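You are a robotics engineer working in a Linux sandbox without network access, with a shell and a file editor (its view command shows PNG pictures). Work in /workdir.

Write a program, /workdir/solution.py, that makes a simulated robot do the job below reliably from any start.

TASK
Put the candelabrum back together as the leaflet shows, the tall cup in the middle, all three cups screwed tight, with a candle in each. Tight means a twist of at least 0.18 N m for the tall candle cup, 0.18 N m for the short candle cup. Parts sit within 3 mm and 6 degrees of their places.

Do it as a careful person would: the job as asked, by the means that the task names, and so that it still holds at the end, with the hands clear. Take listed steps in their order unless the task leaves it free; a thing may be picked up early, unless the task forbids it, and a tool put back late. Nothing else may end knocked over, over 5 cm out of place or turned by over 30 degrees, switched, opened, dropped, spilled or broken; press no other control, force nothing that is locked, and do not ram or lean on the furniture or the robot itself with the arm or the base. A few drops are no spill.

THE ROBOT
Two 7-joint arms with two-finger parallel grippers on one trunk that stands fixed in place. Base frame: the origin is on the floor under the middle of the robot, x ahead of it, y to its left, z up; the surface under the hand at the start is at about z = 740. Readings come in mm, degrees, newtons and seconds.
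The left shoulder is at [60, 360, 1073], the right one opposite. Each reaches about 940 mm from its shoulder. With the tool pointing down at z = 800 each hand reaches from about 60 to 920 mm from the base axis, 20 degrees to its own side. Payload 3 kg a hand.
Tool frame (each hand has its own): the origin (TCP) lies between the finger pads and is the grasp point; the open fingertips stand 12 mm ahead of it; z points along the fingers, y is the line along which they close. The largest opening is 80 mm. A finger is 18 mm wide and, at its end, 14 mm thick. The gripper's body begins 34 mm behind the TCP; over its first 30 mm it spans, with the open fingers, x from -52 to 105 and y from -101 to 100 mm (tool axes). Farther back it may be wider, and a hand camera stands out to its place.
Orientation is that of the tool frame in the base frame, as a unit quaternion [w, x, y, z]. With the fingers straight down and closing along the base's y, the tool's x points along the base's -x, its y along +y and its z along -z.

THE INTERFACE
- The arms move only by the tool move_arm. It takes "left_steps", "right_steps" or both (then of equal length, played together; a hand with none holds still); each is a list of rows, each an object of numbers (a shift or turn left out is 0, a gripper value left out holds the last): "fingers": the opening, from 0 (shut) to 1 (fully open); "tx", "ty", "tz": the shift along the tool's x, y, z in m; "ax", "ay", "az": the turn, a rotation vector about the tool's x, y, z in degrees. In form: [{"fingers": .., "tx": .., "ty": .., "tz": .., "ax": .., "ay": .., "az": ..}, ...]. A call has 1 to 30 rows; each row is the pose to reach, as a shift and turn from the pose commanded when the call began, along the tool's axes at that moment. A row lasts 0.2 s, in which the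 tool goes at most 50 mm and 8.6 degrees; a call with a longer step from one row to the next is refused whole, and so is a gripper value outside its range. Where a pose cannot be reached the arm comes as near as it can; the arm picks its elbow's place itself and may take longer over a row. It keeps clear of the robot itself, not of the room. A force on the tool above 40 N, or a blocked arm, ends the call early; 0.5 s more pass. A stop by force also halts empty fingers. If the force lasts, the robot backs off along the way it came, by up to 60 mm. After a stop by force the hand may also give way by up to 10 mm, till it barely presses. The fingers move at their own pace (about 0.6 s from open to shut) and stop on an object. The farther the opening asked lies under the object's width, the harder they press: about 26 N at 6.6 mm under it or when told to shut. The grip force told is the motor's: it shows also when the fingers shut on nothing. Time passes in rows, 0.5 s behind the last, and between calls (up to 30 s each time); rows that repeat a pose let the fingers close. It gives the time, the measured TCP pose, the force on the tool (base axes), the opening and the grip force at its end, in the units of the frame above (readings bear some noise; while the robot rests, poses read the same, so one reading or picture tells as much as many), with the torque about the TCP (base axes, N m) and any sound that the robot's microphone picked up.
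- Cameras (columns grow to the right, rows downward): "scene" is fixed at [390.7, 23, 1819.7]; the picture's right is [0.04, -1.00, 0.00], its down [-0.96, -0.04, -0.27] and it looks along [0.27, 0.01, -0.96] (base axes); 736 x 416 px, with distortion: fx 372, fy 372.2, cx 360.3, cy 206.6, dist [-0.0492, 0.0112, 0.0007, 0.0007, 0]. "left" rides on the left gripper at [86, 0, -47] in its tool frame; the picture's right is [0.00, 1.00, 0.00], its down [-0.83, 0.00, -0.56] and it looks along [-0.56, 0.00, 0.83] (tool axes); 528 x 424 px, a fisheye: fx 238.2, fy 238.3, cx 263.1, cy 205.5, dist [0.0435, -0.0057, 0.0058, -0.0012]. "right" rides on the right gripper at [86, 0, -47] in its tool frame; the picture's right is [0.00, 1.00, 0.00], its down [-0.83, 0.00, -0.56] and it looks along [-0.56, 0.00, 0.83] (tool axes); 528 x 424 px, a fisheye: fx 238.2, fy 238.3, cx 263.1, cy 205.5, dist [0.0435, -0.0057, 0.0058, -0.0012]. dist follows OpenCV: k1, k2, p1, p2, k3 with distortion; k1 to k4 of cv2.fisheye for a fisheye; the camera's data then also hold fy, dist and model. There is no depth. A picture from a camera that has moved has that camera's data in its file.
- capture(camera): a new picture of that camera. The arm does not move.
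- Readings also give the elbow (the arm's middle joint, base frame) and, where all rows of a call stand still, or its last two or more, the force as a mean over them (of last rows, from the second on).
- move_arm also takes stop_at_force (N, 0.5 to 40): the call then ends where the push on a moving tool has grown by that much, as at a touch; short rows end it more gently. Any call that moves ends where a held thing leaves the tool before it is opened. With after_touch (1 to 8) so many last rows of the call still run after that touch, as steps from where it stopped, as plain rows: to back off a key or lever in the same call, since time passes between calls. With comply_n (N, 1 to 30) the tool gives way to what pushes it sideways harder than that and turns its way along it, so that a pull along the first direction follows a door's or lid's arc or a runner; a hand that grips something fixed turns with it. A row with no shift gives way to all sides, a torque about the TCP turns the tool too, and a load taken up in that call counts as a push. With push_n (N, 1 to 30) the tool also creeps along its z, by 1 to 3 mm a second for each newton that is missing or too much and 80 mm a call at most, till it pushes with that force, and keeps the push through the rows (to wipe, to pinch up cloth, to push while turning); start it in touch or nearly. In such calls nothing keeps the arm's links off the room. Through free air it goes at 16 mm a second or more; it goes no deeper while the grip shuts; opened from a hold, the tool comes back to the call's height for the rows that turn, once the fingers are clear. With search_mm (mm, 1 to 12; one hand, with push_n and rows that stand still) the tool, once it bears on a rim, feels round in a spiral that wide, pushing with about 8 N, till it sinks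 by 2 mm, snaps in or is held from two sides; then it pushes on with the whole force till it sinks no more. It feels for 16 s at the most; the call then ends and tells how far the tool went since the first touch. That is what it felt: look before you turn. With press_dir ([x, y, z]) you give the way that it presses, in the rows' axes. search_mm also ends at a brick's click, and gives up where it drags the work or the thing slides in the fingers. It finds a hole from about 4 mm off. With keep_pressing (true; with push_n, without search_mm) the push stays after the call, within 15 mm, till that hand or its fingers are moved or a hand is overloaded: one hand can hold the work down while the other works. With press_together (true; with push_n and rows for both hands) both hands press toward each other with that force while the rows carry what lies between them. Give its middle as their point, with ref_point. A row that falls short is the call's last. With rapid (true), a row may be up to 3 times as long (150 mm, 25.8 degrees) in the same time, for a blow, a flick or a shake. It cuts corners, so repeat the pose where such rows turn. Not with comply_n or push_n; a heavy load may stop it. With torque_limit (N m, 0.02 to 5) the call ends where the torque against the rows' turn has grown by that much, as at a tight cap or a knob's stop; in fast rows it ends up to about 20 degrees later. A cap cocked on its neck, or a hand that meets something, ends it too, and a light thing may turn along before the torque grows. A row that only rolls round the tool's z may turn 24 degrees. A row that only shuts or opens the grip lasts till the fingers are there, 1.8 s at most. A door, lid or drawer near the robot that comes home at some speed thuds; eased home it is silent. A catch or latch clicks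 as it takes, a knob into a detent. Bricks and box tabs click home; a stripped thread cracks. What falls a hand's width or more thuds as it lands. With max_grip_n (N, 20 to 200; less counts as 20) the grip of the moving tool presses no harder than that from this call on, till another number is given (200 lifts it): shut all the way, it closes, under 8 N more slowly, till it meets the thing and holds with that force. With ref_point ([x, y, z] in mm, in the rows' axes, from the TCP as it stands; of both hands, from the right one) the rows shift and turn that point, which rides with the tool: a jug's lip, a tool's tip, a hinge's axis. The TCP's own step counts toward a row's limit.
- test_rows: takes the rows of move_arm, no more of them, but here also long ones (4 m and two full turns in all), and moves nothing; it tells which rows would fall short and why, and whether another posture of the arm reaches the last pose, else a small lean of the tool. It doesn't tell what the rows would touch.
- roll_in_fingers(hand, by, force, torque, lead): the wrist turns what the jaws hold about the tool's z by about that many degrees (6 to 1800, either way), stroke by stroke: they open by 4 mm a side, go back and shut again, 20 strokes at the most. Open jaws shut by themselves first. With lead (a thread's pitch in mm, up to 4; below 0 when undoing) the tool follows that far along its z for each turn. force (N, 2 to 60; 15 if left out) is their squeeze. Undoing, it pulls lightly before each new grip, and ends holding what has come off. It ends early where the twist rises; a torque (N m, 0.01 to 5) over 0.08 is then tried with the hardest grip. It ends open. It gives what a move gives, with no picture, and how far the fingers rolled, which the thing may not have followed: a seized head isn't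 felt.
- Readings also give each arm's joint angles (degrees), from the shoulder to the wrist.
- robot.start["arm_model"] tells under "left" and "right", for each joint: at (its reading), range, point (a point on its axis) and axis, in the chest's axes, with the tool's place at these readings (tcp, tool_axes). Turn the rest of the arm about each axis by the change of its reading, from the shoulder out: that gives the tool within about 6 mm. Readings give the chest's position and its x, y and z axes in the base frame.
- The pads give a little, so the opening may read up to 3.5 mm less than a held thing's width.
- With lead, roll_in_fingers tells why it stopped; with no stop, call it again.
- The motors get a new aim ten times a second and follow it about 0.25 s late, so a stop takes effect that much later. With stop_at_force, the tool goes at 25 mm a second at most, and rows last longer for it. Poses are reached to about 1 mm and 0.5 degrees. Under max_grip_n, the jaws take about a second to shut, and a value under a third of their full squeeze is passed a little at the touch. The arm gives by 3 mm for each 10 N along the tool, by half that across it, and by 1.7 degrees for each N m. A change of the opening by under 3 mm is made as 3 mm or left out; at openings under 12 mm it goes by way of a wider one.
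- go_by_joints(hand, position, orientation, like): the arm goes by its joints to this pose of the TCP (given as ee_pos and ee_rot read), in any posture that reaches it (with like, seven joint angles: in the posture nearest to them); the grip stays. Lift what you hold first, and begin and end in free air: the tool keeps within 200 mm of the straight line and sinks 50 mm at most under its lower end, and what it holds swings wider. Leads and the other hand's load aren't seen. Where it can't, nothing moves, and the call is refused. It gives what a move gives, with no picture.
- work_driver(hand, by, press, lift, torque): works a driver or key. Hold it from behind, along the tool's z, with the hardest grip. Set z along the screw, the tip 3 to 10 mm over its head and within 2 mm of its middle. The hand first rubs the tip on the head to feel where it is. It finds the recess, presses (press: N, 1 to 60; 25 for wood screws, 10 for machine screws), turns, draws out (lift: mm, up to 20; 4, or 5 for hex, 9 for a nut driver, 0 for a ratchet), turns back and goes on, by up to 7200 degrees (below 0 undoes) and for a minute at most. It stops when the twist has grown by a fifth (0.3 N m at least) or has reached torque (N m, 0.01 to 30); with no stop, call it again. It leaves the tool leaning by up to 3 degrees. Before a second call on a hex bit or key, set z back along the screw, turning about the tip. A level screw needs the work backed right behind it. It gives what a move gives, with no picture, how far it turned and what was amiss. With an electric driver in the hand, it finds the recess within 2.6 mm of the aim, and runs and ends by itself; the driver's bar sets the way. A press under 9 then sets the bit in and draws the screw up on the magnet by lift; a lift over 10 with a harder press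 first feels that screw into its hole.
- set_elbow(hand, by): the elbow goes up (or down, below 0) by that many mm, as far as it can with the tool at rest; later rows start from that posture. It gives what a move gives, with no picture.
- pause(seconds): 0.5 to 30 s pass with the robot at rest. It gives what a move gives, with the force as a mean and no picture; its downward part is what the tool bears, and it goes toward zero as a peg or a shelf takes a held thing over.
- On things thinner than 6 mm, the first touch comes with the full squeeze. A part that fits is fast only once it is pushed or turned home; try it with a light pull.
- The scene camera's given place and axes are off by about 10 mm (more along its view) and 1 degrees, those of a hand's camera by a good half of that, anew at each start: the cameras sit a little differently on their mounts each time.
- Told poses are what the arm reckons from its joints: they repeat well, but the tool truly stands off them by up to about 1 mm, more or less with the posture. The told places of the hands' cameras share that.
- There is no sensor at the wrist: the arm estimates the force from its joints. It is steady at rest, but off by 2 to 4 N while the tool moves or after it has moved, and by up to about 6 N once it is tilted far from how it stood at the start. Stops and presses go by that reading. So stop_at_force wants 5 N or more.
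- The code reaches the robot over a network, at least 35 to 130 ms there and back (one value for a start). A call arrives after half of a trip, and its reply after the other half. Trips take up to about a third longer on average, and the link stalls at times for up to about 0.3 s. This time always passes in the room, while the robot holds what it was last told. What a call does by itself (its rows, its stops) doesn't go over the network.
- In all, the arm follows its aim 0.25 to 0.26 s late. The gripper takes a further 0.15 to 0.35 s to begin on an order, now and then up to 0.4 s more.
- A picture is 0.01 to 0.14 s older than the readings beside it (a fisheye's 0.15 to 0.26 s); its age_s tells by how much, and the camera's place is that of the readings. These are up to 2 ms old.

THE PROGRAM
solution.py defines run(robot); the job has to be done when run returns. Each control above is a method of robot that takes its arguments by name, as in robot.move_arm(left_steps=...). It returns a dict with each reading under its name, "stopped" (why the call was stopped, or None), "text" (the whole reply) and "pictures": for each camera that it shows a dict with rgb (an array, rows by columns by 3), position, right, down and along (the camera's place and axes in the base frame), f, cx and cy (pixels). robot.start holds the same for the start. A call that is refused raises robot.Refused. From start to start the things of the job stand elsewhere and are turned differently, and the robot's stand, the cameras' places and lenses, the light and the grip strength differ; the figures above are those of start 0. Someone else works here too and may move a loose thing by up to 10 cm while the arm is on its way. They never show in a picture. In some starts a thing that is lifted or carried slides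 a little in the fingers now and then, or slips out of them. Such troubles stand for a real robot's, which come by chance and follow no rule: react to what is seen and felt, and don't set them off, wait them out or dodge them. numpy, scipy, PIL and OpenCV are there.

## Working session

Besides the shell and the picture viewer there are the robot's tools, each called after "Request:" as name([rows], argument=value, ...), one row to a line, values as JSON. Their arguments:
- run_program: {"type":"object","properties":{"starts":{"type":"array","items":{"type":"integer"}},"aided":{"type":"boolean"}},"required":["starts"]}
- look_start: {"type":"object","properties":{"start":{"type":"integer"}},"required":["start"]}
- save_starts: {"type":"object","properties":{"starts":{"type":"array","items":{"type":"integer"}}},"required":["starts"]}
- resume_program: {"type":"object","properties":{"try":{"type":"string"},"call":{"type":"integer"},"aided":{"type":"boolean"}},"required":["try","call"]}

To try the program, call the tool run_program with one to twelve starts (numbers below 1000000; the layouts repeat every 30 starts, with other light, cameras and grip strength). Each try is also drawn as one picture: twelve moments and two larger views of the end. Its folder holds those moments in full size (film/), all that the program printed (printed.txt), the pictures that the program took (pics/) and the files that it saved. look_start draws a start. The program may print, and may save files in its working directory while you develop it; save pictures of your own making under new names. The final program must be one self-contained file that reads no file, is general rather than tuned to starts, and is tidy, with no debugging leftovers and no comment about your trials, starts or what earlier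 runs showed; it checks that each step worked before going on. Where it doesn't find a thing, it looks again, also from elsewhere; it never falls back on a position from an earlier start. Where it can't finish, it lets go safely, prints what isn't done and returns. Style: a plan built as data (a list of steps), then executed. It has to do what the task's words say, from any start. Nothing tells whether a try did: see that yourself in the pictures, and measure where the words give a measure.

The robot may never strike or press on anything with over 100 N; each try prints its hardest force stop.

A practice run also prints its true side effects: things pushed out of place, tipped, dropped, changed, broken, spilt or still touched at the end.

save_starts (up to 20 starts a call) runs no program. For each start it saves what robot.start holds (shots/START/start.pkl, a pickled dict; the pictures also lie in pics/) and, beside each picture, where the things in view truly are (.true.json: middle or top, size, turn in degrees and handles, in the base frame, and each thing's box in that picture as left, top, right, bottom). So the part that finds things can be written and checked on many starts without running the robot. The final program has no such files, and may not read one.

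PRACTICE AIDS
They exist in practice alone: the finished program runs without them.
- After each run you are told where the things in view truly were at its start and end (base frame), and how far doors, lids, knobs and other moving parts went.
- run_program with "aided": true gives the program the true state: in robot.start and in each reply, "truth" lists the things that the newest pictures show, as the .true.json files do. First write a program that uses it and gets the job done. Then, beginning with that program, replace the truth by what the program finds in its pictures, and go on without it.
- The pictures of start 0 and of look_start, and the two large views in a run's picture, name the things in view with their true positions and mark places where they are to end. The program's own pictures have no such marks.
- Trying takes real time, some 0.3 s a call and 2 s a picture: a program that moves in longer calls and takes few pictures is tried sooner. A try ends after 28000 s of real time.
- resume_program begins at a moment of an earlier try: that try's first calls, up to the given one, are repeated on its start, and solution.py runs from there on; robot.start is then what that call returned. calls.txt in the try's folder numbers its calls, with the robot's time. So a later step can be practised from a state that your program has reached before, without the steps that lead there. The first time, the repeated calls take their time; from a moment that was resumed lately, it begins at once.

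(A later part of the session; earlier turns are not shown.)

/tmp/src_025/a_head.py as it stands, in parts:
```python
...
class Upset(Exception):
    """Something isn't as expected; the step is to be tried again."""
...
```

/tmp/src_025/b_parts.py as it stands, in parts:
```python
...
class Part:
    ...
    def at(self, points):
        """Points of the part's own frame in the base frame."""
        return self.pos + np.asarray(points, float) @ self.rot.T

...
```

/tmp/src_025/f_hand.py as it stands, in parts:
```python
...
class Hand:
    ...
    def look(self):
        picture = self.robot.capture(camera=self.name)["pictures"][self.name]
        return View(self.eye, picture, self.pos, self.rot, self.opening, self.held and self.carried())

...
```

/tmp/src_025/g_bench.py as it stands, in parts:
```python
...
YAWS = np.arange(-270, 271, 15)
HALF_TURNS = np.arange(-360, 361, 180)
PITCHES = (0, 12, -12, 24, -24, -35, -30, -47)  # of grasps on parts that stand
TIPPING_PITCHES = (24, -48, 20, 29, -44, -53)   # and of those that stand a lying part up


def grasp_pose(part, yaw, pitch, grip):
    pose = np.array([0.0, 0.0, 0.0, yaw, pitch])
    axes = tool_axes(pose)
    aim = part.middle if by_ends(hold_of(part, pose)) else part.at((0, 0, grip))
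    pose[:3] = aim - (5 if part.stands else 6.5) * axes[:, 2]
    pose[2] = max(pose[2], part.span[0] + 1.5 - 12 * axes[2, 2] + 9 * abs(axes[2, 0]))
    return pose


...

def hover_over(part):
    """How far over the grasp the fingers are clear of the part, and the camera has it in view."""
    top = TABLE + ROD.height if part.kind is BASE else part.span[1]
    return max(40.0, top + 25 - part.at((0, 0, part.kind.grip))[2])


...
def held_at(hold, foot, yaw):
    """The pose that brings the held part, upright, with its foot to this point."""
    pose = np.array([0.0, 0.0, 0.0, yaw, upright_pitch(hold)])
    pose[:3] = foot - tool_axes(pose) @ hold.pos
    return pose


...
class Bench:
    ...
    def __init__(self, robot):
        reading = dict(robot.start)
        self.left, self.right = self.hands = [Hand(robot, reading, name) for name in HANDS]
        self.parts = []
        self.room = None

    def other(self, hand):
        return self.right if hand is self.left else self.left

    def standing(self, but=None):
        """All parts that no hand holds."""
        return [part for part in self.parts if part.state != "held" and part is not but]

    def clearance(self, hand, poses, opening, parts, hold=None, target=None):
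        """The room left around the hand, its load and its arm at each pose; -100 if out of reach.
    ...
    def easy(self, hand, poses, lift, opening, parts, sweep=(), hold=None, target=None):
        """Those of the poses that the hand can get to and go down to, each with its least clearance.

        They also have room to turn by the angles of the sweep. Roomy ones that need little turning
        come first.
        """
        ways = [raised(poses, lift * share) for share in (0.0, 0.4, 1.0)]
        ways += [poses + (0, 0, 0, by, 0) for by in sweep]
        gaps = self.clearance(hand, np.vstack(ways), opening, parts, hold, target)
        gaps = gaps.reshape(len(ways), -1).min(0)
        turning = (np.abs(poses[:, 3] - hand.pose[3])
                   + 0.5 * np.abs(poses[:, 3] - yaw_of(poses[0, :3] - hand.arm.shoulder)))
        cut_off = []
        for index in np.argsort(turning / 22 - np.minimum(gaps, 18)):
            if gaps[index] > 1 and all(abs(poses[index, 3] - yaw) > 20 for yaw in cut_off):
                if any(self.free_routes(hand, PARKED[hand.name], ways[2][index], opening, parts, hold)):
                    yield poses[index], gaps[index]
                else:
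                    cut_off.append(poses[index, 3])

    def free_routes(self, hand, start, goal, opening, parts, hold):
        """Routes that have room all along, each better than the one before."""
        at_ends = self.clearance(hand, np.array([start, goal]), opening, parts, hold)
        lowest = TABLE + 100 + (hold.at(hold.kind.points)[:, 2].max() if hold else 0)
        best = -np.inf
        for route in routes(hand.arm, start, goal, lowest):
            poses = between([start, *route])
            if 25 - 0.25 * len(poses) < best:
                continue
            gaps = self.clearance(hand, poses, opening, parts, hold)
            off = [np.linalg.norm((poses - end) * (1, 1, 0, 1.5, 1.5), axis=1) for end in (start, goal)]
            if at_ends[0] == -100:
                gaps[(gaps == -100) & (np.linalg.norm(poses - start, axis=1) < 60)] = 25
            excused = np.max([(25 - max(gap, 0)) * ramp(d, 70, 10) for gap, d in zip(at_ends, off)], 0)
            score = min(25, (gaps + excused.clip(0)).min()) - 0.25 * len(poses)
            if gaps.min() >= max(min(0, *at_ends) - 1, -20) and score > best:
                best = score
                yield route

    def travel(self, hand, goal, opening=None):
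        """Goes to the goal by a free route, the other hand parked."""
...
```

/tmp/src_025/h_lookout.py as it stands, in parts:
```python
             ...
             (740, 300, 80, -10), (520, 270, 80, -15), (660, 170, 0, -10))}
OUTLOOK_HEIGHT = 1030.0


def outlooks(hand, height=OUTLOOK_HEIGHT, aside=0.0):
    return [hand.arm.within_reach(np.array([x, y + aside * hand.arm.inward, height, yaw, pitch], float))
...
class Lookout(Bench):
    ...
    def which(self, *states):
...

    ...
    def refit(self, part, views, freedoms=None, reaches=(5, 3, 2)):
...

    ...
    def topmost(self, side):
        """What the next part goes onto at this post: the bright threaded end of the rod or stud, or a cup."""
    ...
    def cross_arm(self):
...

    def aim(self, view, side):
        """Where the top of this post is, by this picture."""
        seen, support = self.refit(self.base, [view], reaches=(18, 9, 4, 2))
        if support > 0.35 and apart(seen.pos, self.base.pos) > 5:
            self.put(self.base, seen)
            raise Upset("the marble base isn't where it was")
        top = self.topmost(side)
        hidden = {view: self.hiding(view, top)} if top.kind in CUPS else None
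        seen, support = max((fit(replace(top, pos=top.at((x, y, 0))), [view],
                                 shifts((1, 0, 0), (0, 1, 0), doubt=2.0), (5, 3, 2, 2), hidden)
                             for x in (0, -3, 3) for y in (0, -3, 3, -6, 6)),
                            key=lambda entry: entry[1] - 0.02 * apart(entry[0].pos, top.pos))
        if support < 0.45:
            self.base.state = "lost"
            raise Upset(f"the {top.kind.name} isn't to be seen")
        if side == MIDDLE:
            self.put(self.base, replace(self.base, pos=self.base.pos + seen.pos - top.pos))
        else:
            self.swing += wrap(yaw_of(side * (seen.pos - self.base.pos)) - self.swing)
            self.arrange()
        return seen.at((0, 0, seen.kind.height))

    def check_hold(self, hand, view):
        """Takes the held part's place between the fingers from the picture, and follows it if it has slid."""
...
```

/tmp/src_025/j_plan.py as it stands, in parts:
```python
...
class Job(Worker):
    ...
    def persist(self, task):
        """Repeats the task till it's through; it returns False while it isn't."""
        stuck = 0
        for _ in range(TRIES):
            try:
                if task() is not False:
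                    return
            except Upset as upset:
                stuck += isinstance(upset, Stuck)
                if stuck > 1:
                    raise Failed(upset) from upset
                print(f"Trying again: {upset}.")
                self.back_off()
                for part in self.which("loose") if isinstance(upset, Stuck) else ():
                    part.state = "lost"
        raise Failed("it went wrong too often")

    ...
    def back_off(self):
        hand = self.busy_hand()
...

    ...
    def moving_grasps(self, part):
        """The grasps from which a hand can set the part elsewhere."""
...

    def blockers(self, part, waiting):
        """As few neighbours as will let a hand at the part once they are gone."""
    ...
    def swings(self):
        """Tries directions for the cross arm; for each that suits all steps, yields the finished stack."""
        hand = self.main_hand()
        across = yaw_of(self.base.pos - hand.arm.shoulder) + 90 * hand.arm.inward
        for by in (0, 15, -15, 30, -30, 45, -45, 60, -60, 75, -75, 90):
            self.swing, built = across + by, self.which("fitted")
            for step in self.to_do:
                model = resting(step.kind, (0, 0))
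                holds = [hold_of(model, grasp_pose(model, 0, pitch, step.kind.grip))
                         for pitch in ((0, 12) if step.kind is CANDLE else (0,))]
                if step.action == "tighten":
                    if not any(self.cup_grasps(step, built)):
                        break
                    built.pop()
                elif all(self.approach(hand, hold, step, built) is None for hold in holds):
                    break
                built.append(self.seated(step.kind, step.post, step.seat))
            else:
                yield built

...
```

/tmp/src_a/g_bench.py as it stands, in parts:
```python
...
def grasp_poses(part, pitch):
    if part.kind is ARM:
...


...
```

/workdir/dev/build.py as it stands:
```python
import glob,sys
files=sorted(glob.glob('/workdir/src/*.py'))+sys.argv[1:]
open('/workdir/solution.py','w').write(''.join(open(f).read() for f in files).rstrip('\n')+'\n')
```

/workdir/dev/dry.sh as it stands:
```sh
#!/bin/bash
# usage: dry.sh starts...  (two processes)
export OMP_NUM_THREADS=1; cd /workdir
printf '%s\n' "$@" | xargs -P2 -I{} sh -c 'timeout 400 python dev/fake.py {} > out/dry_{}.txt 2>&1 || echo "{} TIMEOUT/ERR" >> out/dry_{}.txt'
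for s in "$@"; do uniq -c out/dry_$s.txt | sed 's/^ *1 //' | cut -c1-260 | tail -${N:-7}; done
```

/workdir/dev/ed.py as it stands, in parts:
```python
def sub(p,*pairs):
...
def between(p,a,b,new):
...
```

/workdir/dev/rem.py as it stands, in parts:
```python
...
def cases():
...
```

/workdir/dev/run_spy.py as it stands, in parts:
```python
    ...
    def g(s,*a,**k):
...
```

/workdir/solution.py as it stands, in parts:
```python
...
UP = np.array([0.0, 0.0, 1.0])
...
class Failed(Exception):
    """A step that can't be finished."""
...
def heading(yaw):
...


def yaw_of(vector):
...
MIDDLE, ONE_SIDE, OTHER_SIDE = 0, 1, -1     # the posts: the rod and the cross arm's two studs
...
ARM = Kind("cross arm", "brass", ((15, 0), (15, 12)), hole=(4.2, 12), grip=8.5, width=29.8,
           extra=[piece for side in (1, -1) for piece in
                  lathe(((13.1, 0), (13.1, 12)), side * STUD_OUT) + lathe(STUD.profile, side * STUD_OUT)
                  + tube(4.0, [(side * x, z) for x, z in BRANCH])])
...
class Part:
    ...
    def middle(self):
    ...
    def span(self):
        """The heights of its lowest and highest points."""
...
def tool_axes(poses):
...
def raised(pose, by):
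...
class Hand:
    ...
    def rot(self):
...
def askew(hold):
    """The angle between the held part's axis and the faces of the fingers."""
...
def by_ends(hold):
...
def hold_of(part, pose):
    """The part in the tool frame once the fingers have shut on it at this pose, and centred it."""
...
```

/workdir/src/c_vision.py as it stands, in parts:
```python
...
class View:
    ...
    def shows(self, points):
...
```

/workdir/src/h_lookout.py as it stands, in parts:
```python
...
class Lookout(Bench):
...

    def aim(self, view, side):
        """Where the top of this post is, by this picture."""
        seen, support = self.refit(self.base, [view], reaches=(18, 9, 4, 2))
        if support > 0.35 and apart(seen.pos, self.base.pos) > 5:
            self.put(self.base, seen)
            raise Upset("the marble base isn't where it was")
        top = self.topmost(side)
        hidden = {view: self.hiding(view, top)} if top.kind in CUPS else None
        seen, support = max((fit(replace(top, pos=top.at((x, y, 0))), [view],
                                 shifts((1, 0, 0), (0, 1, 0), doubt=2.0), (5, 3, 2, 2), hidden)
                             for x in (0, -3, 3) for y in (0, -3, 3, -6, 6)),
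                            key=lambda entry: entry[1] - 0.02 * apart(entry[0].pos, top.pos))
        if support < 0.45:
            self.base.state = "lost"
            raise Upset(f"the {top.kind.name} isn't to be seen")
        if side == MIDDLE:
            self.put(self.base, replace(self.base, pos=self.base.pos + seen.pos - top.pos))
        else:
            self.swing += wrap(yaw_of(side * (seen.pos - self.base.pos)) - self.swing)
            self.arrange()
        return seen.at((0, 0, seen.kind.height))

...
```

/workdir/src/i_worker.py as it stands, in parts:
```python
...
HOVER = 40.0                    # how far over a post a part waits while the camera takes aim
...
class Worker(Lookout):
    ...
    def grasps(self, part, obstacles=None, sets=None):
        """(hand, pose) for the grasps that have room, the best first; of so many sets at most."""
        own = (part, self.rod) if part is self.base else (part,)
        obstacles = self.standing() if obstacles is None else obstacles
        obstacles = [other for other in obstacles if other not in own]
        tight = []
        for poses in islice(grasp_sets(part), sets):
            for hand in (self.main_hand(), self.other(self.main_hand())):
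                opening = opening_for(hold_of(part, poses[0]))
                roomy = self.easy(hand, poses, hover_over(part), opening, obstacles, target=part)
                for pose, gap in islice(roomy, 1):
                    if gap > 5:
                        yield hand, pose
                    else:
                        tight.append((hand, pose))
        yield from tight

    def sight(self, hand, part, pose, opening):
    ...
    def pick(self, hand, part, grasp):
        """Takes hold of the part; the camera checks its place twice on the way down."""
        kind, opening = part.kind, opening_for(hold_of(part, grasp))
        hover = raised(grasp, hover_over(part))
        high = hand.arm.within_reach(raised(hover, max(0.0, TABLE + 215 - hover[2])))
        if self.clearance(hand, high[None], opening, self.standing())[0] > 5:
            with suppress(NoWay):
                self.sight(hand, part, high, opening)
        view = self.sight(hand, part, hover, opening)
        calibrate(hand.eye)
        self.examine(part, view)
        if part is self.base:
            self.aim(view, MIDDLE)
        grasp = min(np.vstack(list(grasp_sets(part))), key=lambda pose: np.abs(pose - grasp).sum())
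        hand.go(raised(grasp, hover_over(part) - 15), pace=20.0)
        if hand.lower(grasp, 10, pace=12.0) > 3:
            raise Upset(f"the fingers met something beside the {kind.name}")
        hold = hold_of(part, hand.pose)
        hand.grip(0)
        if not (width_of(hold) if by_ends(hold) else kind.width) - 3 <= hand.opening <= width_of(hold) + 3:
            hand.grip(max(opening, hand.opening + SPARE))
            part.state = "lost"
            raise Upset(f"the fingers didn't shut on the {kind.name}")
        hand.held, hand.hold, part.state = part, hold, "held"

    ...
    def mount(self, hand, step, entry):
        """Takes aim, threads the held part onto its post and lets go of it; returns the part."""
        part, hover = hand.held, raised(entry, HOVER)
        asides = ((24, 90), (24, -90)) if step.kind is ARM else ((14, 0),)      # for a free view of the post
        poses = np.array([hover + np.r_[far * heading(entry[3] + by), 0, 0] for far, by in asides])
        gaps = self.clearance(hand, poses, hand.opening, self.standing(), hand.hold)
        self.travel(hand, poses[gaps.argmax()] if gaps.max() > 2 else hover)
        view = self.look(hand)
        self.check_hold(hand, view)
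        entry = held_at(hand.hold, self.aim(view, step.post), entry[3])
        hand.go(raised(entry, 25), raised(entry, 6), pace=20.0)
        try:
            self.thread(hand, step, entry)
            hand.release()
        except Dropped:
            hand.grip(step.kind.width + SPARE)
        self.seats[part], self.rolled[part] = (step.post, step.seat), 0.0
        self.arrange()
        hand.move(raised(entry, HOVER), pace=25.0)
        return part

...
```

```bash
cd /workdir; cp -r src /tmp/src_026; cat dev/ed.py; cat > /tmp/e.py <<'E'
from ed import *
sub('h_lookout','''    def aim(self, view, side):
        """Where the top of this post is, by this picture."""
        seen, support''','''    def aim(self, hand, side, poses):
        """Where the top of this post is, seen from the first of these poses that shows it."""
        for pose in poses:
            self.travel(hand, pose)
            view = self.look(hand)
            if hand.held:
                self.check_hold(hand, view)
            top = self.find_post(view, side)
            if top is not None:
                return top
        self.base.state = "lost"
        raise Upset(f"the {self.topmost(side).kind.name} isn't to be seen")

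    def find_post(self, view, side):
        """Where the top of this post is by this picture; None if it doesn't show clearly."""
        seen, support''')
sub('h_lookout','''        if support < 0.45:
            self.base.state = "lost"
            raise Upset(f"the {top.kind.name} isn't to be seen")
''','''        if support < 0.45 or view.shows(top.at(top.kind.points)).mean() < 0.5:
            return None
''')
E
grep -n "aim(" src/*.py dev/*.py
```

```text
def sub(p,*pairs):
    p='/workdir/src/'+p if '/' not in p else p
    s=open(p).read()
    for a,b in pairs:
        assert s.count(a)==1,(p,a,s.count(a)); s=s.replace(a,b)
    open(p,'w').write(s)
def between(p,a,b,new):
    p='/workdir/src/'+p if '/' not in p else p
    s=open(p).read(); assert s.count(a)==1,(p,a,s.count(a)); i=s.index(a); j=s.index(b,i+1) if b else len(s)
    open(p,'w').write(s[:i]+new+s[j:])
src/h_lookout.py:242:    def aim(self, view, side):
src/i_worker.py:63:            self.aim(view, MIDDLE)
src/i_worker.py:174:        entry = held_at(hand.hold, self.aim(view, step.post), entry[3])
src/i_worker.py:231:            high[:2] = self.aim(self.look(hand), step.post)[:2]
dev/c5.py:30:            try: a=J.aim(V,int(m[1])); out+=f' aim{m[1]} {a}'
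dev/fake.py:61:    def aim(s,v,side): t=s.topmost(side); return t.at((0,0,t.kind.height))
```

```bash
cd /workdir; cat > /tmp/e.py <<'E'
from ed import *
between('h_lookout.py','    def aim(self, view, side):','        seen, support = self.refit(self.base','''    def aim(self, hand, side, hover):
        """Where the top of this post is, seen from near this pose; the hand shifts till the post shows."""
        asides = BESIDE_THE_ARM if hand.held is self.cross_arm() else PAST_THE_FINGERS
        poses = np.array([hover + np.r_[far * heading(hover[3] + by), 0, 0] for far, by in asides])
        gaps = self.clearance(hand, poses, hand.opening, self.standing(), hand.hold)
        for pose in [*poses[gaps > 2], hover]:
            self.travel(hand, pose)
            view = self.look(hand)
            if hand.held:
                self.check_hold(hand, view)
            top = self.find_post(view, side)
            if top is not None:
                return top
        self.base.state = "lost"
        raise Upset(f"the {self.topmost(side).kind.name} isn't to be seen")

    def find_post(self, view, side):
        """Where the top of this post is by this picture; None if it doesn't show clearly."""
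''')
sub('h_lookout.py',('''        if support < 0.45:
            self.base.state = "lost"
            raise Upset(f"the {top.kind.name} isn't to be seen")
''','''        if support < 0.45 or view.shows(top.at(top.kind.points)).mean() < 0.5:
            return None
'''),('''OUTLOOK_HEIGHT = 1030.0
''','''OUTLOOK_HEIGHT = 1030.0
PAST_THE_FINGERS = ((14, 0), (45, 0), (40, 50), (40, -50))      # (how far, which way) the hand shifts
BESIDE_THE_ARM = ((30, 90), (30, -90), (45, 70), (45, -70))     # for a free view of a post
'''))
sub('i_worker.py',('self.aim(view, MIDDLE)','self.aim(hand, MIDDLE, hover)'),
('high[:2] = self.aim(self.look(hand), step.post)[:2]','high[:2] = self.aim(hand, step.post, raised(high, HOVER))[:2]'),
('''        part, hover = hand.held, raised(entry, HOVER)
        asides = ((24, 90), (24, -90)) if step.kind is ARM else ((14, 0),)      # for a free view of the post
        poses = np.array([hover + np.r_[far * heading(entry[3] + by), 0, 0] for far, by in asides])
        gaps = self.clearance(hand, poses, hand.opening, self.standing(), hand.hold)
        self.travel(hand, poses[gaps.argmax()] if gaps.max() > 2 else hover)
        view = self.look(hand)
        self.check_hold(hand, view)
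        entry = held_at(hand.hold, self.aim(view, step.post), entry[3])
''','''        part, top = hand.held, self.aim(hand, step.post, raised(entry, HOVER))
        entry = held_at(hand.hold, top, entry[3])
'''),
('for poses in islice(grasp_sets(part), sets):','for poses in islice(grasp_sets(part, self.hard_pressed), sets):'),
('''                        tight.append((hand, pose))
        yield from tight
''','''                        tight.append((gap, hand, pose))
        for _, hand, pose in sorted(tight, key=lambda entry: -entry[0]):
            yield hand, pose
'''),
('''        grasp = min(np.vstack(list(grasp_sets(part))), key=lambda pose: np.abs(pose - grasp).sum())
''','''        poses = np.vstack(list(grasp_sets(part, self.hard_pressed)))
        grasp = poses[np.abs(poses - grasp).sum(1).argmin()]
'''))
between('g_bench.py','def grasp_pose(part','def hover_over','''def grasp_poses(part, yaws, pitch, grip, aside=0.0):
    """Poses that take the part so far over its foot, and so far aside of the middle of the pads."""
    poses = np.array([(0.0, 0.0, 0.0, yaw, pitch) for yaw in np.ravel(yaws)])
    across, closing, along = np.moveaxis(tool_axes(poses), 2, 0)
    aim = part.middle if by_ends(hold_of(part, poses[0])) else part.at((0, 0, grip))
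    poses[:, :3] = aim - (5 if part.stands else 6.5) * along + aside * np.cross(closing, UP)
    poses[:, 2] = np.maximum(poses[:, 2], part.span[0] + 1.5 - 12 * along[:, 2] + 9 * np.abs(across[:, 2]))
    return poses


def grasp_sets(part, fine=False):
    """Sets of like poses that take the part, the most useful first; fine ones serve in tight places.

    A part that lies is best taken aslant, to be stood up. Else it's taken from above to be laid
    elsewhere: by its sides, by its ends or askew.
    """
    kind, pitches = part.kind, FINE_PITCHES if fine else PITCHES
    if part.stands:
        yaws = FINE_YAWS if fine else YAWS
        if kind is ARM:
            yaws = yaw_of(part.rot[:, 0]) + np.add.outer(HALF_TURNS, np.arange(-36, 37, 6 if fine else 12))
        sets = [(yaws, pitch, kind.grip, aside) for aside in ((0, 4, -4) if fine else (0,))
                for pitch in pitches]
    else:
        to_top = yaw_of(part.rot[:, 2])
        sets = [(to_top + HALF_TURNS[int(pitch > 0)::2], pitch, kind.grip) for pitch in TIPPING_PITCHES]
        turned = ([0], [90], [18, -18], [36, -36]) if part.tilt > 75 else ([0],)
        sets += [(to_top + np.add.outer(HALF_TURNS, by), pitch, grip)
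                 for by in turned for grip in (kind.grip, *kind.other_grips) for pitch in pitches]
    for arguments in sets:
        yield grasp_poses(part, *arguments)


''')
sub('g_bench.py',('''TIPPING_PITCHES = (24, -48, 20, 29, -44, -53)   # and of those that stand a lying part up
''','''TIPPING_PITCHES = (24, -48, 20, 29, -44, -53)   # and of those that stand a lying part up
FINE_YAWS = np.arange(-270, 271, 5)
FINE_PITCHES = sorted(range(-64, 45, 4), key=abs)
'''),
('''        self.room = None

''','''        self.room = None
        self.hard_pressed = False       # whether the usual grasps and margins have left no way

    @property
    def least_gap(self):
        """The clearance that a pose needs; the balls that stand for the hand are 5 mm too large."""
        return -3.0 if self.hard_pressed else 1.0

'''),
('if gaps[index] > 1 and all(','if gaps[index] > self.least_gap and all('),
('max(min(0, *at_ends) - 1, -20)','max(min(self.least_gap - 1, *at_ends) - 1, -20)'))
sub('j_plan.py',('''        stuck = 0
        for _''','''        self.hard_pressed = False
        for _'''),
('''                stuck += isinstance(upset, Stuck)
                if stuck > 1:
                    raise Failed(upset) from upset
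                print(f"Trying again: {upset}.")
                self.back_off()
                for part in self.which("loose") if isinstance(upset, Stuck) else ():
                    part.state = "lost"
''','''                if isinstance(upset, Stuck):
                    if self.hard_pressed:
                        raise Failed(upset) from upset
                    self.hard_pressed = True
                    for part in self.which("loose"):
                        part.state = "lost"
                print(f"Trying again: {upset}.")
                self.back_off()
'''),
('hold_of(model, grasp_pose(model, 0, pitch, step.kind.grip))','hold_of(model, grasp_poses(model, 0, pitch, step.kind.grip)[0])'))
sub('/workdir/dev/fake.py',("def aim(s,v,side): t=s.topmost(side)","def find_post(s,v,side): t=s.topmost(side)"))
sub('/workdir/dev/c5.py',("J.aim(V,","J.find_post(V,"))
sub('/workdir/dev/run_spy.py',("('aim',","('find_post',"))
E
/tmp/py /tmp/e.py; python dev/build.py; awk 'length>110' solution.py; grep -n "grasp_pose(" dev/*.py src/*.py
cat > dev/rem2.py <<'E'
import sys; sys.path.insert(0,'/workdir/dev')
from rem import *
k=int(sys.argv[1])
for i,(name,(J,p)) in enumerate(cases()):
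    if i%2!=k or p.middle[0]>915: continue
    J.hard_pressed=True; t0=time.time(); g=next(J.moving_grasps(p),None); b=[] if g else J.blockers(p,())
    print(name,p.kind.name[:6],p.middle[:2].round(),f"{g[0].name} {g[1][3]:.0f} pitch {g[1][4]:.0f} gap {J.clearance(g[0],g[1][None],p.kind.width+16,J.standing(p))}" if g else f'blockers {len(b)}' if b else 'IMPOSSIBLE',f'{time.time()-t0:.0f}s',flush=True)
E
export OMP_NUM_THREADS=1; (timeout 560 /tmp/py dev/rem2.py 0 > out/rem0.txt 2>&1 &  timeout 560 /tmp/py dev/rem2.py 1 > out/rem1.txt 2>&1; wait); cat out/rem0.txt out/rem1.txt
```

```text
dev/rem.py:17:            g0=S.grasp_pose(p,0,pitch,p.kind.grip); d=g0[:3]-p.pos
129 spool  [527. 517.] left 80 pitch 16 gap [14.51] 2s
0_5_868 cross  [868. 436.] left -162 pitch -44 gap [-1.25] 4s
10_15_835 candle [835.  67.] IMPOSSIBLE 17s
16_8_695 drip p [696.  71.] left -110 pitch -20 gap [0.29] 11s
19_5_832 cross  [832. 421.] IMPOSSIBLE 9s
2_10_829 tall c [838. 316.] left 49 pitch -4 gap [-1.25] 5s
2_4_878 beaded [879.  43.] left -205 pitch -36 gap [-0.64] 5s
2_7_554 drip p [555. 163.] right 180 pitch -20 gap [0.69] 12s
6_5_875 cross  [876. 378.] left -136 pitch -44 gap [1.] 3s
8_14_602 candle [603.  41.] right -50 pitch -64 gap [-0.32] 10s
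76 drip p [766.  71.] left -215 pitch 8 gap [4.35] 10s
10_14_700 candle [700. 154.] left -130 pitch 44 gap [7.58] 3s
15_14_799 candle [799.  76.] IMPOSSIBLE 15s
16_8_772 drip p [773.  58.] left 35 pitch -8 gap [5.16] 4s
21_14_610 candle [610.  93.] right 95 pitch 36 gap [5.12] 4s
21_9_560 drip p [561. 114.] IMPOSSIBLE 20s
2_7_538 drip p [538. 209.] right 205 pitch -20 gap [6.38] 10s
7_10_897 tall c [890. 134.] left -52 pitch 28 gap [10.52] 4s
```

```bash
cd /workdir; N=3 bash dev/dry.sh 1 3 6 8 14 19 && python dev/build.py dev/spy.py dev/run_spy.py
```

```text
1 ok t=772 calls=273 pics=72 resets=10 cpu=33 worst=(12, 1, [668.0, 264.0, 754.0, -0.0, 0.0]) swing=-99
     L:bell L:flut L:ruby L:bead L:cros L:spoo L:drip L:tall/24 v L:tall L:drip L:drip L:shor L:shor L:cand/12 L:cand R:cand/24
3 ok t=820 calls=299 pics=75 resets=17 cpu=35 worst=(5, 2, [720.0, 389.0, 755.0, -120.0, 12.0]) swing=-100
     L:marb ->[-30.   0.] L:bell L:flut/12 L:ruby L:bead/-24 L:cros L:spoo L:drip/12 L:tall/24 v L:tall L:drip L:drip L:shor L:shor/12 L:cand/12 L:cand/12 R:cand/24
6 ok t=811 calls=286 pics=75 resets=11 cpu=58 worst=(7, 2, [692.0, 327.0, 757.0, -120.0, -0.0]) swing=-149
     L:bell L:flut/12 L:ruby L:bead/12 L:cros L:spoo L:drip L:tall _ R:tall/24 v L:tall L:drip L:drip L:shor/-24 R:shor L:cand L:cand L:cand/12
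8 ok t=865 calls=329 pics=84 resets=18 cpu=120 worst=(-6, 3, [858.0, 119.0, 756.0, -45.0, 24.0]) swing=-112
     L:marb ->[-30.   0.] L:bell L:flut L:ruby L:bead L:cand v L:drip/24 v L:cros L:spoo L:drip L:tall/12 _ L:tall/24 v L:tall L:drip L:drip L:shor/12 L:shor L:cand/12 L:cand R:cand/12
14 ok t=833 calls=300 pics=75 resets=17 cpu=39 worst=(12, 1, [796.0, 156.0, 794.0, 60.0, -0.0]) swing=-107
     L:bell L:flut L:ruby L:bead L:cros L:spoo/12 L:drip R:tall/24 _ R:tall/24 v L:tall L:drip L:drip L:shor L:shor L:cand R:cand/24 L:cand
19 ok t=882 calls=321 pics=81 resets=16 cpu=41 worst=(6, 2, [484.0, 340.0, 754.0, 0.0, -47.0]) swing=-107
     L:bell L:flut L:ruby L:bead/-47 v L:bead L:cros L:spoo/12 L:drip L:tallE _ R:tall/24 v L:tall L:drip L:drip L:shor R:shor/-35 v L:shor L:cand/12 L:cand R:cand/12
```

Request:
run_program(starts=[129,76,131,138,143,147,134,141])

```text
start 129: the program ran to its end; ended at 922 s after 405 calls; force stops 0; side effects: none; picture: runs/027_start129/film.png
truly, at the start (base frame, mm): marble base middle [455.0, 275.0, 829.0], turned 23.0 degrees; bell foot middle [768.0, 39.0, 750.0], turned 98.0 degrees; fluted stem middle [596.0, 350.0, 760.0], turned 120.0 degrees; ruby glass ball middle [501.0, 409.0, 754.0], turned -165.0 degrees; beaded collar middle [682.0, 5.0, 745.0], turned 170.0 degrees; cross arm middle [770.0, 425.0, 753.0], turned -80.0 degrees; spool neck middle [467.0, 475.0, 749.0], turned -38.0 degrees; drip pan middle [677.0, 132.0, 745.0], turned -47.0 degrees; dinner candle middle [589.0, 248.0, 773.0], turned 19.0 degrees; drip pan middle [433.0, 80.0, 745.0], turned 81.0 degrees; dinner candle middle [536.0, 43.0, 773.0], turned 178.0 degrees; drip pan middle [577.0, -152.0, 745.0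], turned -117.0 degrees; dinner candle middle [786.0, -219.0, 773.0], turned -135.0 degrees; tall candle cup middle [707.0, 269.0, 755.0], turned -86.0 degrees; short candle cup middle [542.0, 130.0, 758.0], turned -102.0 degrees; short candle cup middle [649.0, -68.0, 758.0], turned 165.0 degrees
truly, at the end (base frame, mm): marble base middle [454.0, 274.0, 829.0], turned 22.0 degrees; bell foot middle [455.0, 274.0, 785.0], turned 101.0 degrees; fluted stem middle [454.0, 274.0, 815.0], turned 121.0 degrees; ruby glass ball middle [455.0, 273.0, 849.0], turned -163.0 degrees; beaded collar middle [455.0, 274.0, 868.0], turned 171.0 degrees; cross arm middle [455.0, 274.0, 886.0], turned -105.0 degrees; drip pan middle [433.0, 192.0, 890.0], turned 60.0 degrees; dinner candle middle [433.0, 190.0, 939.0], turned 20.0 degrees; drip pan middle [454.0, 273.0, 908.0], turned 96.0 degrees; dinner candle middle [476.0, 355.0, 939.0], turned 178.0 degrees; drip pan middle [477.0, 356.0, 890.0], turned 123.0 degrees; dinner candle middle [454.0, 273.0, 966.0], turned -134.0 degrees; tall candle cup middle [454.0, 274.0, 929.0], turned -46.0 degrees; short candle cup middle [476.0, 356.0, 907.0], turned -120.0 degrees; short candle cup middle [433.0, 191.0, 907.0], turned 147.0 degrees; knurled nut middle [610.0, -522.0, 832.0], turned -90.0 degrees
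Trying again: the tall candle cup isn't where it was.
The candelabrum is put together.
calls 405 t 921.8 real 2297

start 76: the program ran to its end; ended at 670 s after 301 calls; force stops 0; side effects: none; picture: runs/027_start76/film.png
truly, at the start (base frame, mm): marble base middle [698.0, 183.0, 829.0], turned -4.0 degrees; bell foot middle [476.0, 55.0, 750.0], turned -157.0 degrees; fluted stem middle [676.0, 320.0, 760.0], turned 153.0 degrees; ruby glass ball middle [567.0, 488.0, 754.0], turned 110.0 degrees; beaded collar middle [537.0, 235.0, 745.0], turned 137.0 degrees; cross arm middle [795.0, 442.0, 753.0], turned -5.0 degrees; spool neck middle [581.0, 382.0, 749.0], turned -76.0 degrees; drip pan middle [475.0, 157.0, 745.0], turned -142.0 degrees; dinner candle middle [590.0, 215.0, 773.0], turned 78.0 degrees; drip pan middle [738.0, 60.0, 745.0], turned 159.0 degrees; dinner candle middle [555.0, -190.0, 773.0], turned 82.0 degrees; drip pan middle [484.0, -73.0, 745.0], turned 51.0 degrees; dinner candle middle [685.0, -194.0, 773.0], turned 163.0 degrees; tall candle cup middle [666.0, 8.0, 755.0], turned 15.0 degrees; short candle cup middle [670.0, -89.0, 758.0], turned -94.0 degrees; short candle cup middle [618.0, -59.0, 758.0], turned 53.0 degrees
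truly, at the end (base frame, mm): marble base middle [698.0, 182.0, 829.0], turned -5.0 degrees; bell foot middle [698.0, 182.0, 785.0], turned -158.0 degrees; fluted stem middle [698.0, 182.0, 815.0], turned 150.0 degrees; ruby glass ball middle [698.0, 182.0, 849.0], turned 108.0 degrees; beaded collar middle [698.0, 182.0, 868.0], turned 134.0 degrees; cross arm middle [697.0, 182.0, 886.0], turned -107.0 degrees; spool neck middle [698.0, 182.0, 894.0], turned -115.0 degrees; drip pan middle [698.0, 182.0, 908.0], turned 171.0 degrees; dinner candle middle [590.0, 215.0, 773.0], turned 78.0 degrees; drip pan middle [790.0, 103.0, 745.0], turned 159.0 degrees; dinner candle middle [555.0, -190.0, 773.0], turned 82.0 degrees; drip pan middle [672.0, 101.0, 890.0], turned -160.0 degrees; dinner candle middle [685.0, -194.0, 773.0], turned 163.0 degrees; tall candle cup middle [698.0, 182.0, 929.0], turned -146.0 degrees; short candle cup middle [670.0, -89.0, 758.0], turned -94.0 degrees; short candle cup middle [618.0, -59.0, 758.0], turned 53.0 degrees
Trying again: the spool neck slipped out of the fingers.
Trying again: the fingers didn't shut on the drip pan.
Trying again: no hand can get at the drip pan.
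Gave up: no hand can get at the drip pan. Not done: put the drip pan (side); put the short candle cup (side); tighten the short candle cup (side); put the short candle cup (side); tighten the short candle cup (side); put the candle (side); put the candle (side); put the candle (middle).
calls 301 t 669.8 real 1556

start 131: the program ran to its end; ended at 1067 s after 456 calls; force stops 0; side effects: none; picture: runs/027_start131/film.png
truly, at the start (base frame, mm): marble base middle [802.0, 192.0, 829.0], turned 67.0 degrees; bell foot middle [800.0, 382.0, 750.0], turned -151.0 degrees; fluted stem middle [682.0, 339.0, 760.0], turned 39.0 degrees; ruby glass ball middle [635.0, 238.0, 754.0], turned -143.0 degrees; beaded collar middle [688.0, 406.0, 745.0], turned -15.0 degrees; cross arm middle [523.0, 375.0, 753.0], turned 2.0 degrees; spool neck middle [908.0, 394.0, 749.0], turned 44.0 degrees; drip pan middle [506.0, 144.0, 745.0], turned 177.0 degrees; dinner candle middle [674.0, 130.0, 773.0], turned 4.0 degrees; drip pan middle [626.0, -43.0, 745.0], turned 116.0 degrees; dinner candle middle [921.0, 130.0, 773.0], turned 86.0 degrees; drip pan middle [493.0, 51.0, 745.0], turned -157.0 degrees; dinner candle middle [621.0, -226.0, 773.0], turned -5.0 degrees; tall candle cup middle [649.0, 38.0, 755.0], turned 110.0 degrees; short candle cup middle [776.0, -1.0, 758.0], turned -75.0 degrees; short candle cup middle [548.0, -189.0, 758.0], turned -120.0 degrees
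truly, at the end (base frame, mm): marble base middle [802.0, 251.0, 829.0], turned 68.0 degrees; bell foot middle [802.0, 251.0, 785.0], turned -159.0 degrees; fluted stem middle [801.0, 250.0, 815.0], turned 31.0 degrees; ruby glass ball middle [802.0, 251.0, 849.0], turned -140.0 degrees; beaded collar middle [802.0, 250.0, 868.0], turned -21.0 degrees; cross arm middle [802.0, 251.0, 886.0], turned 82.0 degrees; spool neck middle [802.0, 251.0, 894.0], turned -99.0 degrees; drip pan middle [802.0, 250.0, 908.0], turned 150.0 degrees; dinner candle middle [814.0, 334.0, 939.0], turned -154.0 degrees; drip pan middle [790.0, 167.0, 890.0], turned -163.0 degrees; dinner candle middle [791.0, 167.0, 939.0], turned 105.0 degrees; drip pan middle [814.0, 335.0, 890.0], turned 96.0 degrees; dinner candle middle [801.0, 251.0, 966.0], turned -12.0 degrees; tall candle cup middle [802.0, 251.0, 929.0], turned 64.0 degrees; short candle cup middle [814.0, 335.0, 907.0], turned -84.0 degrees; short candle cup middle [790.0, 166.0, 907.0], turned -134.0 degrees
Trying again: the drip pan isn't where it was.
Trying again: the drip pan slipped out of the fingers.
The candelabrum is put together.
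calls 456 t 1066.8 real 2521

start 138: the program ran to its end; ended at 1021 s after 425 calls; force stops 0; side effects: none; picture: runs/027_start138/film.png
truly, at the start (base frame, mm): marble base middle [707.0, 179.0, 829.0], turned 94.0 degrees; bell foot middle [571.0, 240.0, 750.0], turned 166.0 degrees; fluted stem middle [701.0, 457.0, 760.0], turned -44.0 degrees; ruby glass ball middle [476.0, 384.0, 754.0], turned -167.0 degrees; beaded collar middle [467.0, 90.0, 745.0], turned 72.0 degrees; cross arm middle [638.0, 360.0, 753.0], turned 0.0 degrees; spool neck middle [534.0, 457.0, 749.0], turned 102.0 degrees; drip pan middle [495.0, 302.0, 745.0], turned -175.0 degrees; dinner candle middle [548.0, 41.0, 773.0], turned -54.0 degrees; drip pan middle [672.0, 47.0, 745.0], turned 15.0 degrees; dinner candle middle [658.0, -28.0, 773.0], turned 92.0 degrees; drip pan middle [361.0, 79.0, 745.0], turned 36.0 degrees; dinner candle middle [788.0, -118.0, 773.0], turned 5.0 degrees; tall candle cup middle [591.0, 126.0, 755.0], turned 78.0 degrees; short candle cup middle [467.0, -83.0, 758.0], turned -126.0 degrees; short candle cup middle [919.0, -150.0, 758.0], turned 153.0 degrees
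truly, at the end (base frame, mm): marble base middle [707.0, 179.0, 829.0], turned 93.0 degrees; bell foot middle [707.0, 178.0, 785.0], turned 165.0 degrees; fluted stem middle [707.0, 179.0, 815.0], turned -45.0 degrees; ruby glass ball middle [707.0, 179.0, 849.0], turned -168.0 degrees; beaded collar middle [708.0, 179.0, 868.0], turned 71.0 degrees; cross arm middle [707.0, 179.0, 886.0], turned 89.0 degrees; spool neck middle [707.0, 179.0, 894.0], turned 130.0 degrees; drip pan middle [705.0, 94.0, 890.0], turned -71.0 degrees; dinner candle middle [706.0, 93.0, 939.0], turned -54.0 degrees; drip pan middle [707.0, 179.0, 908.0], turned 13.0 degrees; dinner candle middle [709.0, 263.0, 939.0], turned 90.0 degrees; drip pan middle [708.0, 264.0, 890.0], turned 20.0 degrees; dinner candle middle [706.0, 179.0, 966.0], turned 4.0 degrees; tall candle cup middle [707.0, 179.0, 929.0], turned 58.0 degrees; short candle cup middle [709.0, 264.0, 907.0], turned -148.0 degrees; short candle cup middle [705.0, 94.0, 907.0], turned 73.0 degrees
Trying again: the short candle cup isn't where it was.
Trying again: the short candle cup isn't where it was.
Trying again: the short candle cup isn't where it was.
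The candelabrum is put together.
calls 425 t 1020.6 real 2512

start 143: the program ran to its end; ended at 859 s after 380 calls; force stops 0; side effects: none; picture: runs/027_start143/film.png
truly, at the start (base frame, mm): marble base middle [597.0, 232.0, 829.0], turned -88.0 degrees; bell foot middle [766.0, 232.0, 750.0], turned 132.0 degrees; fluted stem middle [542.0, 374.0, 760.0], turned -35.0 degrees; ruby glass ball middle [476.0, 467.0, 754.0], turned 97.0 degrees; beaded collar middle [576.0, 461.0, 745.0], turned 102.0 degrees; cross arm middle [741.0, 437.0, 753.0], turned 170.0 degrees; spool neck middle [825.0, 367.0, 749.0], turned -119.0 degrees; drip pan middle [607.0, 56.0, 745.0], turned 140.0 degrees; dinner candle middle [472.0, 131.0, 773.0], turned 20.0 degrees; drip pan middle [560.0, -102.0, 745.0], turned 57.0 degrees; dinner candle middle [469.0, -156.0, 773.0], turned -85.0 degrees; drip pan middle [451.0, -48.0, 745.0], turned 101.0 degrees; dinner candle middle [534.0, -162.0, 773.0], turned 83.0 degrees; tall candle cup middle [695.0, 121.0, 755.0], turned 163.0 degrees; short candle cup middle [772.0, 106.0, 758.0], turned -177.0 degrees; short candle cup middle [842.0, -210.0, 758.0], turned 110.0 degrees
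truly, at the end (base frame, mm): marble base middle [597.0, 231.0, 829.0], turned -88.0 degrees; bell foot middle [597.0, 231.0, 785.0], turned 134.0 degrees; fluted stem middle [597.0, 231.0, 815.0], turned -35.0 degrees; ruby glass ball middle [598.0, 231.0, 849.0], turned 94.0 degrees; beaded collar middle [597.0, 230.0, 868.0], turned 104.0 degrees; cross arm middle [597.0, 231.0, 886.0], turned 76.0 degrees; spool neck middle [597.0, 231.0, 894.0], turned -59.0 degrees; drip pan middle [597.0, 231.0, 908.0], turned 141.0 degrees; dinner candle middle [577.0, 149.0, 939.0], turned 21.0 degrees; drip pan middle [619.0, 313.0, 890.0], turned 57.0 degrees; dinner candle middle [597.0, 230.0, 966.0], turned -84.0 degrees; drip pan middle [576.0, 149.0, 890.0], turned -93.0 degrees; dinner candle middle [619.0, 313.0, 939.0], turned 84.0 degrees; tall candle cup middle [597.0, 231.0, 929.0], turned -175.0 degrees; short candle cup middle [619.0, 313.0, 907.0], turned 167.0 degrees; short candle cup middle [576.0, 149.0, 907.0], turned 138.0 degrees
Trying again: the ruby glass ball isn't where it was.
The candelabrum is put together.
calls 380 t 858.7 real 2066

start 147: the program ran to its end; ended at 448 s after 217 calls; force stops 0; side effects: none; picture: runs/027_start147/film.png
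truly, at the start (base frame, mm): marble base middle [392.0, 207.0, 829.0], turned 6.0 degrees; bell foot middle [773.0, 170.0, 750.0], turned -92.0 degrees; fluted stem middle [626.0, 53.0, 760.0], turned 177.0 degrees; ruby glass ball middle [545.0, 419.0, 754.0], turned -52.0 degrees; beaded collar middle [738.0, 321.0, 745.0], turned -124.0 degrees; cross arm middle [643.0, 399.0, 753.0], turned -95.0 degrees; spool neck middle [571.0, 557.0, 749.0], turned 16.0 degrees; drip pan middle [524.0, 76.0, 745.0], turned -143.0 degrees; dinner candle middle [707.0, 139.0, 773.0], turned -21.0 degrees; drip pan middle [571.0, -147.0, 745.0], turned 12.0 degrees; dinner candle middle [567.0, 274.0, 773.0], turned -171.0 degrees; drip pan middle [644.0, -55.0, 745.0], turned 117.0 degrees; dinner candle middle [877.0, -40.0, 773.0], turned 154.0 degrees; tall candle cup middle [662.0, 123.0, 755.0], turned 92.0 degrees; short candle cup middle [719.0, 237.0, 758.0], turned 113.0 degrees; short candle cup middle [570.0, -38.0, 758.0], turned 130.0 degrees
truly, at the end (base frame, mm): marble base middle [392.0, 207.0, 829.0], turned 6.0 degrees; bell foot middle [392.0, 207.0, 785.0], turned -85.0 degrees; fluted stem middle [392.0, 207.0, 815.0], turned 168.0 degrees; ruby glass ball middle [392.0, 207.0, 849.0], turned 39.0 degrees; beaded collar middle [392.0, 208.0, 868.0], turned -129.0 degrees; cross arm middle [392.0, 208.0, 886.0], turned -117.0 degrees; spool neck middle [392.0, 207.0, 894.0], turned -41.0 degrees; drip pan middle [524.0, 76.0, 745.0], turned -143.0 degrees; dinner candle middle [707.0, 139.0, 773.0], turned -21.0 degrees; drip pan middle [571.0, -147.0, 745.0], turned 12.0 degrees; dinner candle middle [567.0, 274.0, 773.0], turned -171.0 degrees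; drip pan middle [644.0, -55.0, 745.0], turned 117.0 degrees; dinner candle middle [877.0, -40.0, 773.0], turned 154.0 degrees; tall candle cup middle [662.0, 123.0, 755.0], turned 92.0 degrees; short candle cup middle [719.0, 237.0, 758.0], turned 113.0 degrees; short candle cup middle [570.0, -38.0, 758.0], turned 130.0 degrees
Trying again: the bell foot slipped out of the fingers.
Trying again: the ruby glass ball slipped out of the fingers.
Trying again: the drip pan isn't where it was.
Trying again: the spool neck isn't at its place.
Gave up: can't find the spool neck. Not done: put the spool neck (middle); put the drip pan (middle); put the tall candle cup (middle); tighten the tall candle cup (middle); put the drip pan (side); put the drip pan (side); put the short candle cup (side); tighten the short candle cup (side); put the short candle cup (side); tighten the short candle cup (side); put the candle (side); put the candle (side); put the candle (middle).
calls 217 t 448.1 real 869

start 134: the program ran to its end; ended at 981 s after 414 calls; force stops 0; side effects: none; picture: runs/027_start134/film.png
truly, at the start (base frame, mm): marble base middle [628.0, 184.0, 829.0], turned -129.0 degrees; bell foot middle [368.0, 187.0, 750.0], turned -74.0 degrees; fluted stem middle [642.0, 387.0, 760.0], turned 40.0 degrees; ruby glass ball middle [491.0, 353.0, 754.0], turned -132.0 degrees; beaded collar middle [595.0, 485.0, 745.0], turned -146.0 degrees; cross arm middle [706.0, 433.0, 753.0], turned 89.0 degrees; spool neck middle [782.0, 248.0, 749.0], turned -130.0 degrees; drip pan middle [500.0, -264.0, 745.0], turned 96.0 degrees; dinner candle middle [796.0, 156.0, 773.0], turned -53.0 degrees; drip pan middle [526.0, -53.0, 745.0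], turned 20.0 degrees; dinner candle middle [583.0, -228.0, 773.0], turned 80.0 degrees; drip pan middle [394.0, -81.0, 745.0], turned 160.0 degrees; dinner candle middle [846.0, -69.0, 773.0], turned 123.0 degrees; tall candle cup middle [511.0, 26.0, 755.0], turned -64.0 degrees; short candle cup middle [798.0, 78.0, 758.0], turned -59.0 degrees; short candle cup middle [622.0, -131.0, 758.0], turned 118.0 degrees
truly, at the end (base frame, mm): marble base middle [628.0, 184.0, 829.0], turned -130.0 degrees; bell foot middle [628.0, 184.0, 785.0], turned -77.0 degrees; fluted stem middle [628.0, 184.0, 815.0], turned 36.0 degrees; ruby glass ball middle [628.0, 184.0, 849.0], turned -136.0 degrees; beaded collar middle [628.0, 184.0, 868.0], turned -150.0 degrees; cross arm middle [628.0, 184.0, 886.0], turned 71.0 degrees; spool neck middle [628.0, 184.0, 894.0], turned -119.0 degrees; drip pan middle [656.0, 264.0, 890.0], turned -27.0 degrees; dinner candle middle [602.0, 104.0, 939.0], turned -56.0 degrees; drip pan middle [628.0, 184.0, 908.0], turned 16.0 degrees; dinner candle middle [628.0, 184.0, 966.0], turned 77.0 degrees; drip pan middle [602.0, 102.0, 890.0], turned -157.0 degrees; dinner candle middle [656.0, 264.0, 939.0], turned 151.0 degrees; tall candle cup middle [628.0, 184.0, 929.0], turned -126.0 degrees; short candle cup middle [656.0, 264.0, 907.0], turned -95.0 degrees; short candle cup middle [601.0, 103.0, 907.0], turned 112.0 degrees
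The candelabrum is put together.
calls 414 t 980.9 real 2314

start 141: the program ran to its end; ended at 1176 s after 499 calls; force stops 0; side effects: none; picture: runs/027_start141/film.png
truly, at the start (base frame, mm): marble base middle [653.0, 172.0, 829.0], turned 172.0 degrees; bell foot middle [497.0, 413.0, 750.0], turned 64.0 degrees; fluted stem middle [783.0, 521.0, 760.0], turned 10.0 degrees; ruby glass ball middle [356.0, 448.0, 754.0], turned 67.0 degrees; beaded collar middle [846.0, 192.0, 745.0], turned -56.0 degrees; cross arm middle [742.0, 354.0, 753.0], turned -49.0 degrees; spool neck middle [609.0, 395.0, 749.0], turned -40.0 degrees; drip pan middle [376.0, 107.0, 745.0], turned 25.0 degrees; dinner candle middle [880.0, 60.0, 773.0], turned -157.0 degrees; drip pan middle [521.0, 177.0, 745.0], turned -89.0 degrees; dinner candle middle [661.0, 42.0, 773.0], turned -6.0 degrees; drip pan middle [498.0, 55.0, 745.0], turned 165.0 degrees; dinner candle middle [912.0, -81.0, 773.0], turned -165.0 degrees; tall candle cup middle [773.0, 115.0, 755.0], turned 176.0 degrees; short candle cup middle [711.0, 11.0, 758.0], turned 153.0 degrees; short candle cup middle [704.0, -81.0, 758.0], turned -6.0 degrees
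truly, at the end (base frame, mm): marble base middle [653.0, 171.0, 829.0], turned 171.0 degrees; bell foot middle [653.0, 172.0, 785.0], turned 60.0 degrees; fluted stem middle [654.0, 171.0, 815.0], turned 6.0 degrees; ruby glass ball middle [653.0, 171.0, 849.0], turned 63.0 degrees; beaded collar middle [654.0, 172.0, 868.0], turned -62.0 degrees; cross arm middle [654.0, 171.0, 886.0], turned 24.0 degrees; spool neck middle [653.0, 171.0, 894.0], turned -29.0 degrees; drip pan middle [732.0, 206.0, 890.0], turned -87.0 degrees; dinner candle middle [732.0, 206.0, 939.0], turned -119.0 degrees; drip pan middle [653.0, 172.0, 908.0], turned -78.0 degrees; dinner candle middle [576.0, 136.0, 939.0], turned -12.0 degrees; drip pan middle [576.0, 137.0, 890.0], turned -112.0 degrees; dinner candle middle [653.0, 171.0, 966.0], turned -171.0 degrees; tall candle cup middle [653.0, 171.0, 929.0], turned 157.0 degrees; short candle cup middle [731.0, 206.0, 907.0], turned 160.0 degrees; short candle cup middle [576.0, 137.0, 907.0], turned -15.0 degrees
The candelabrum is put together.
calls 499 t 1175.9 real 2914
```

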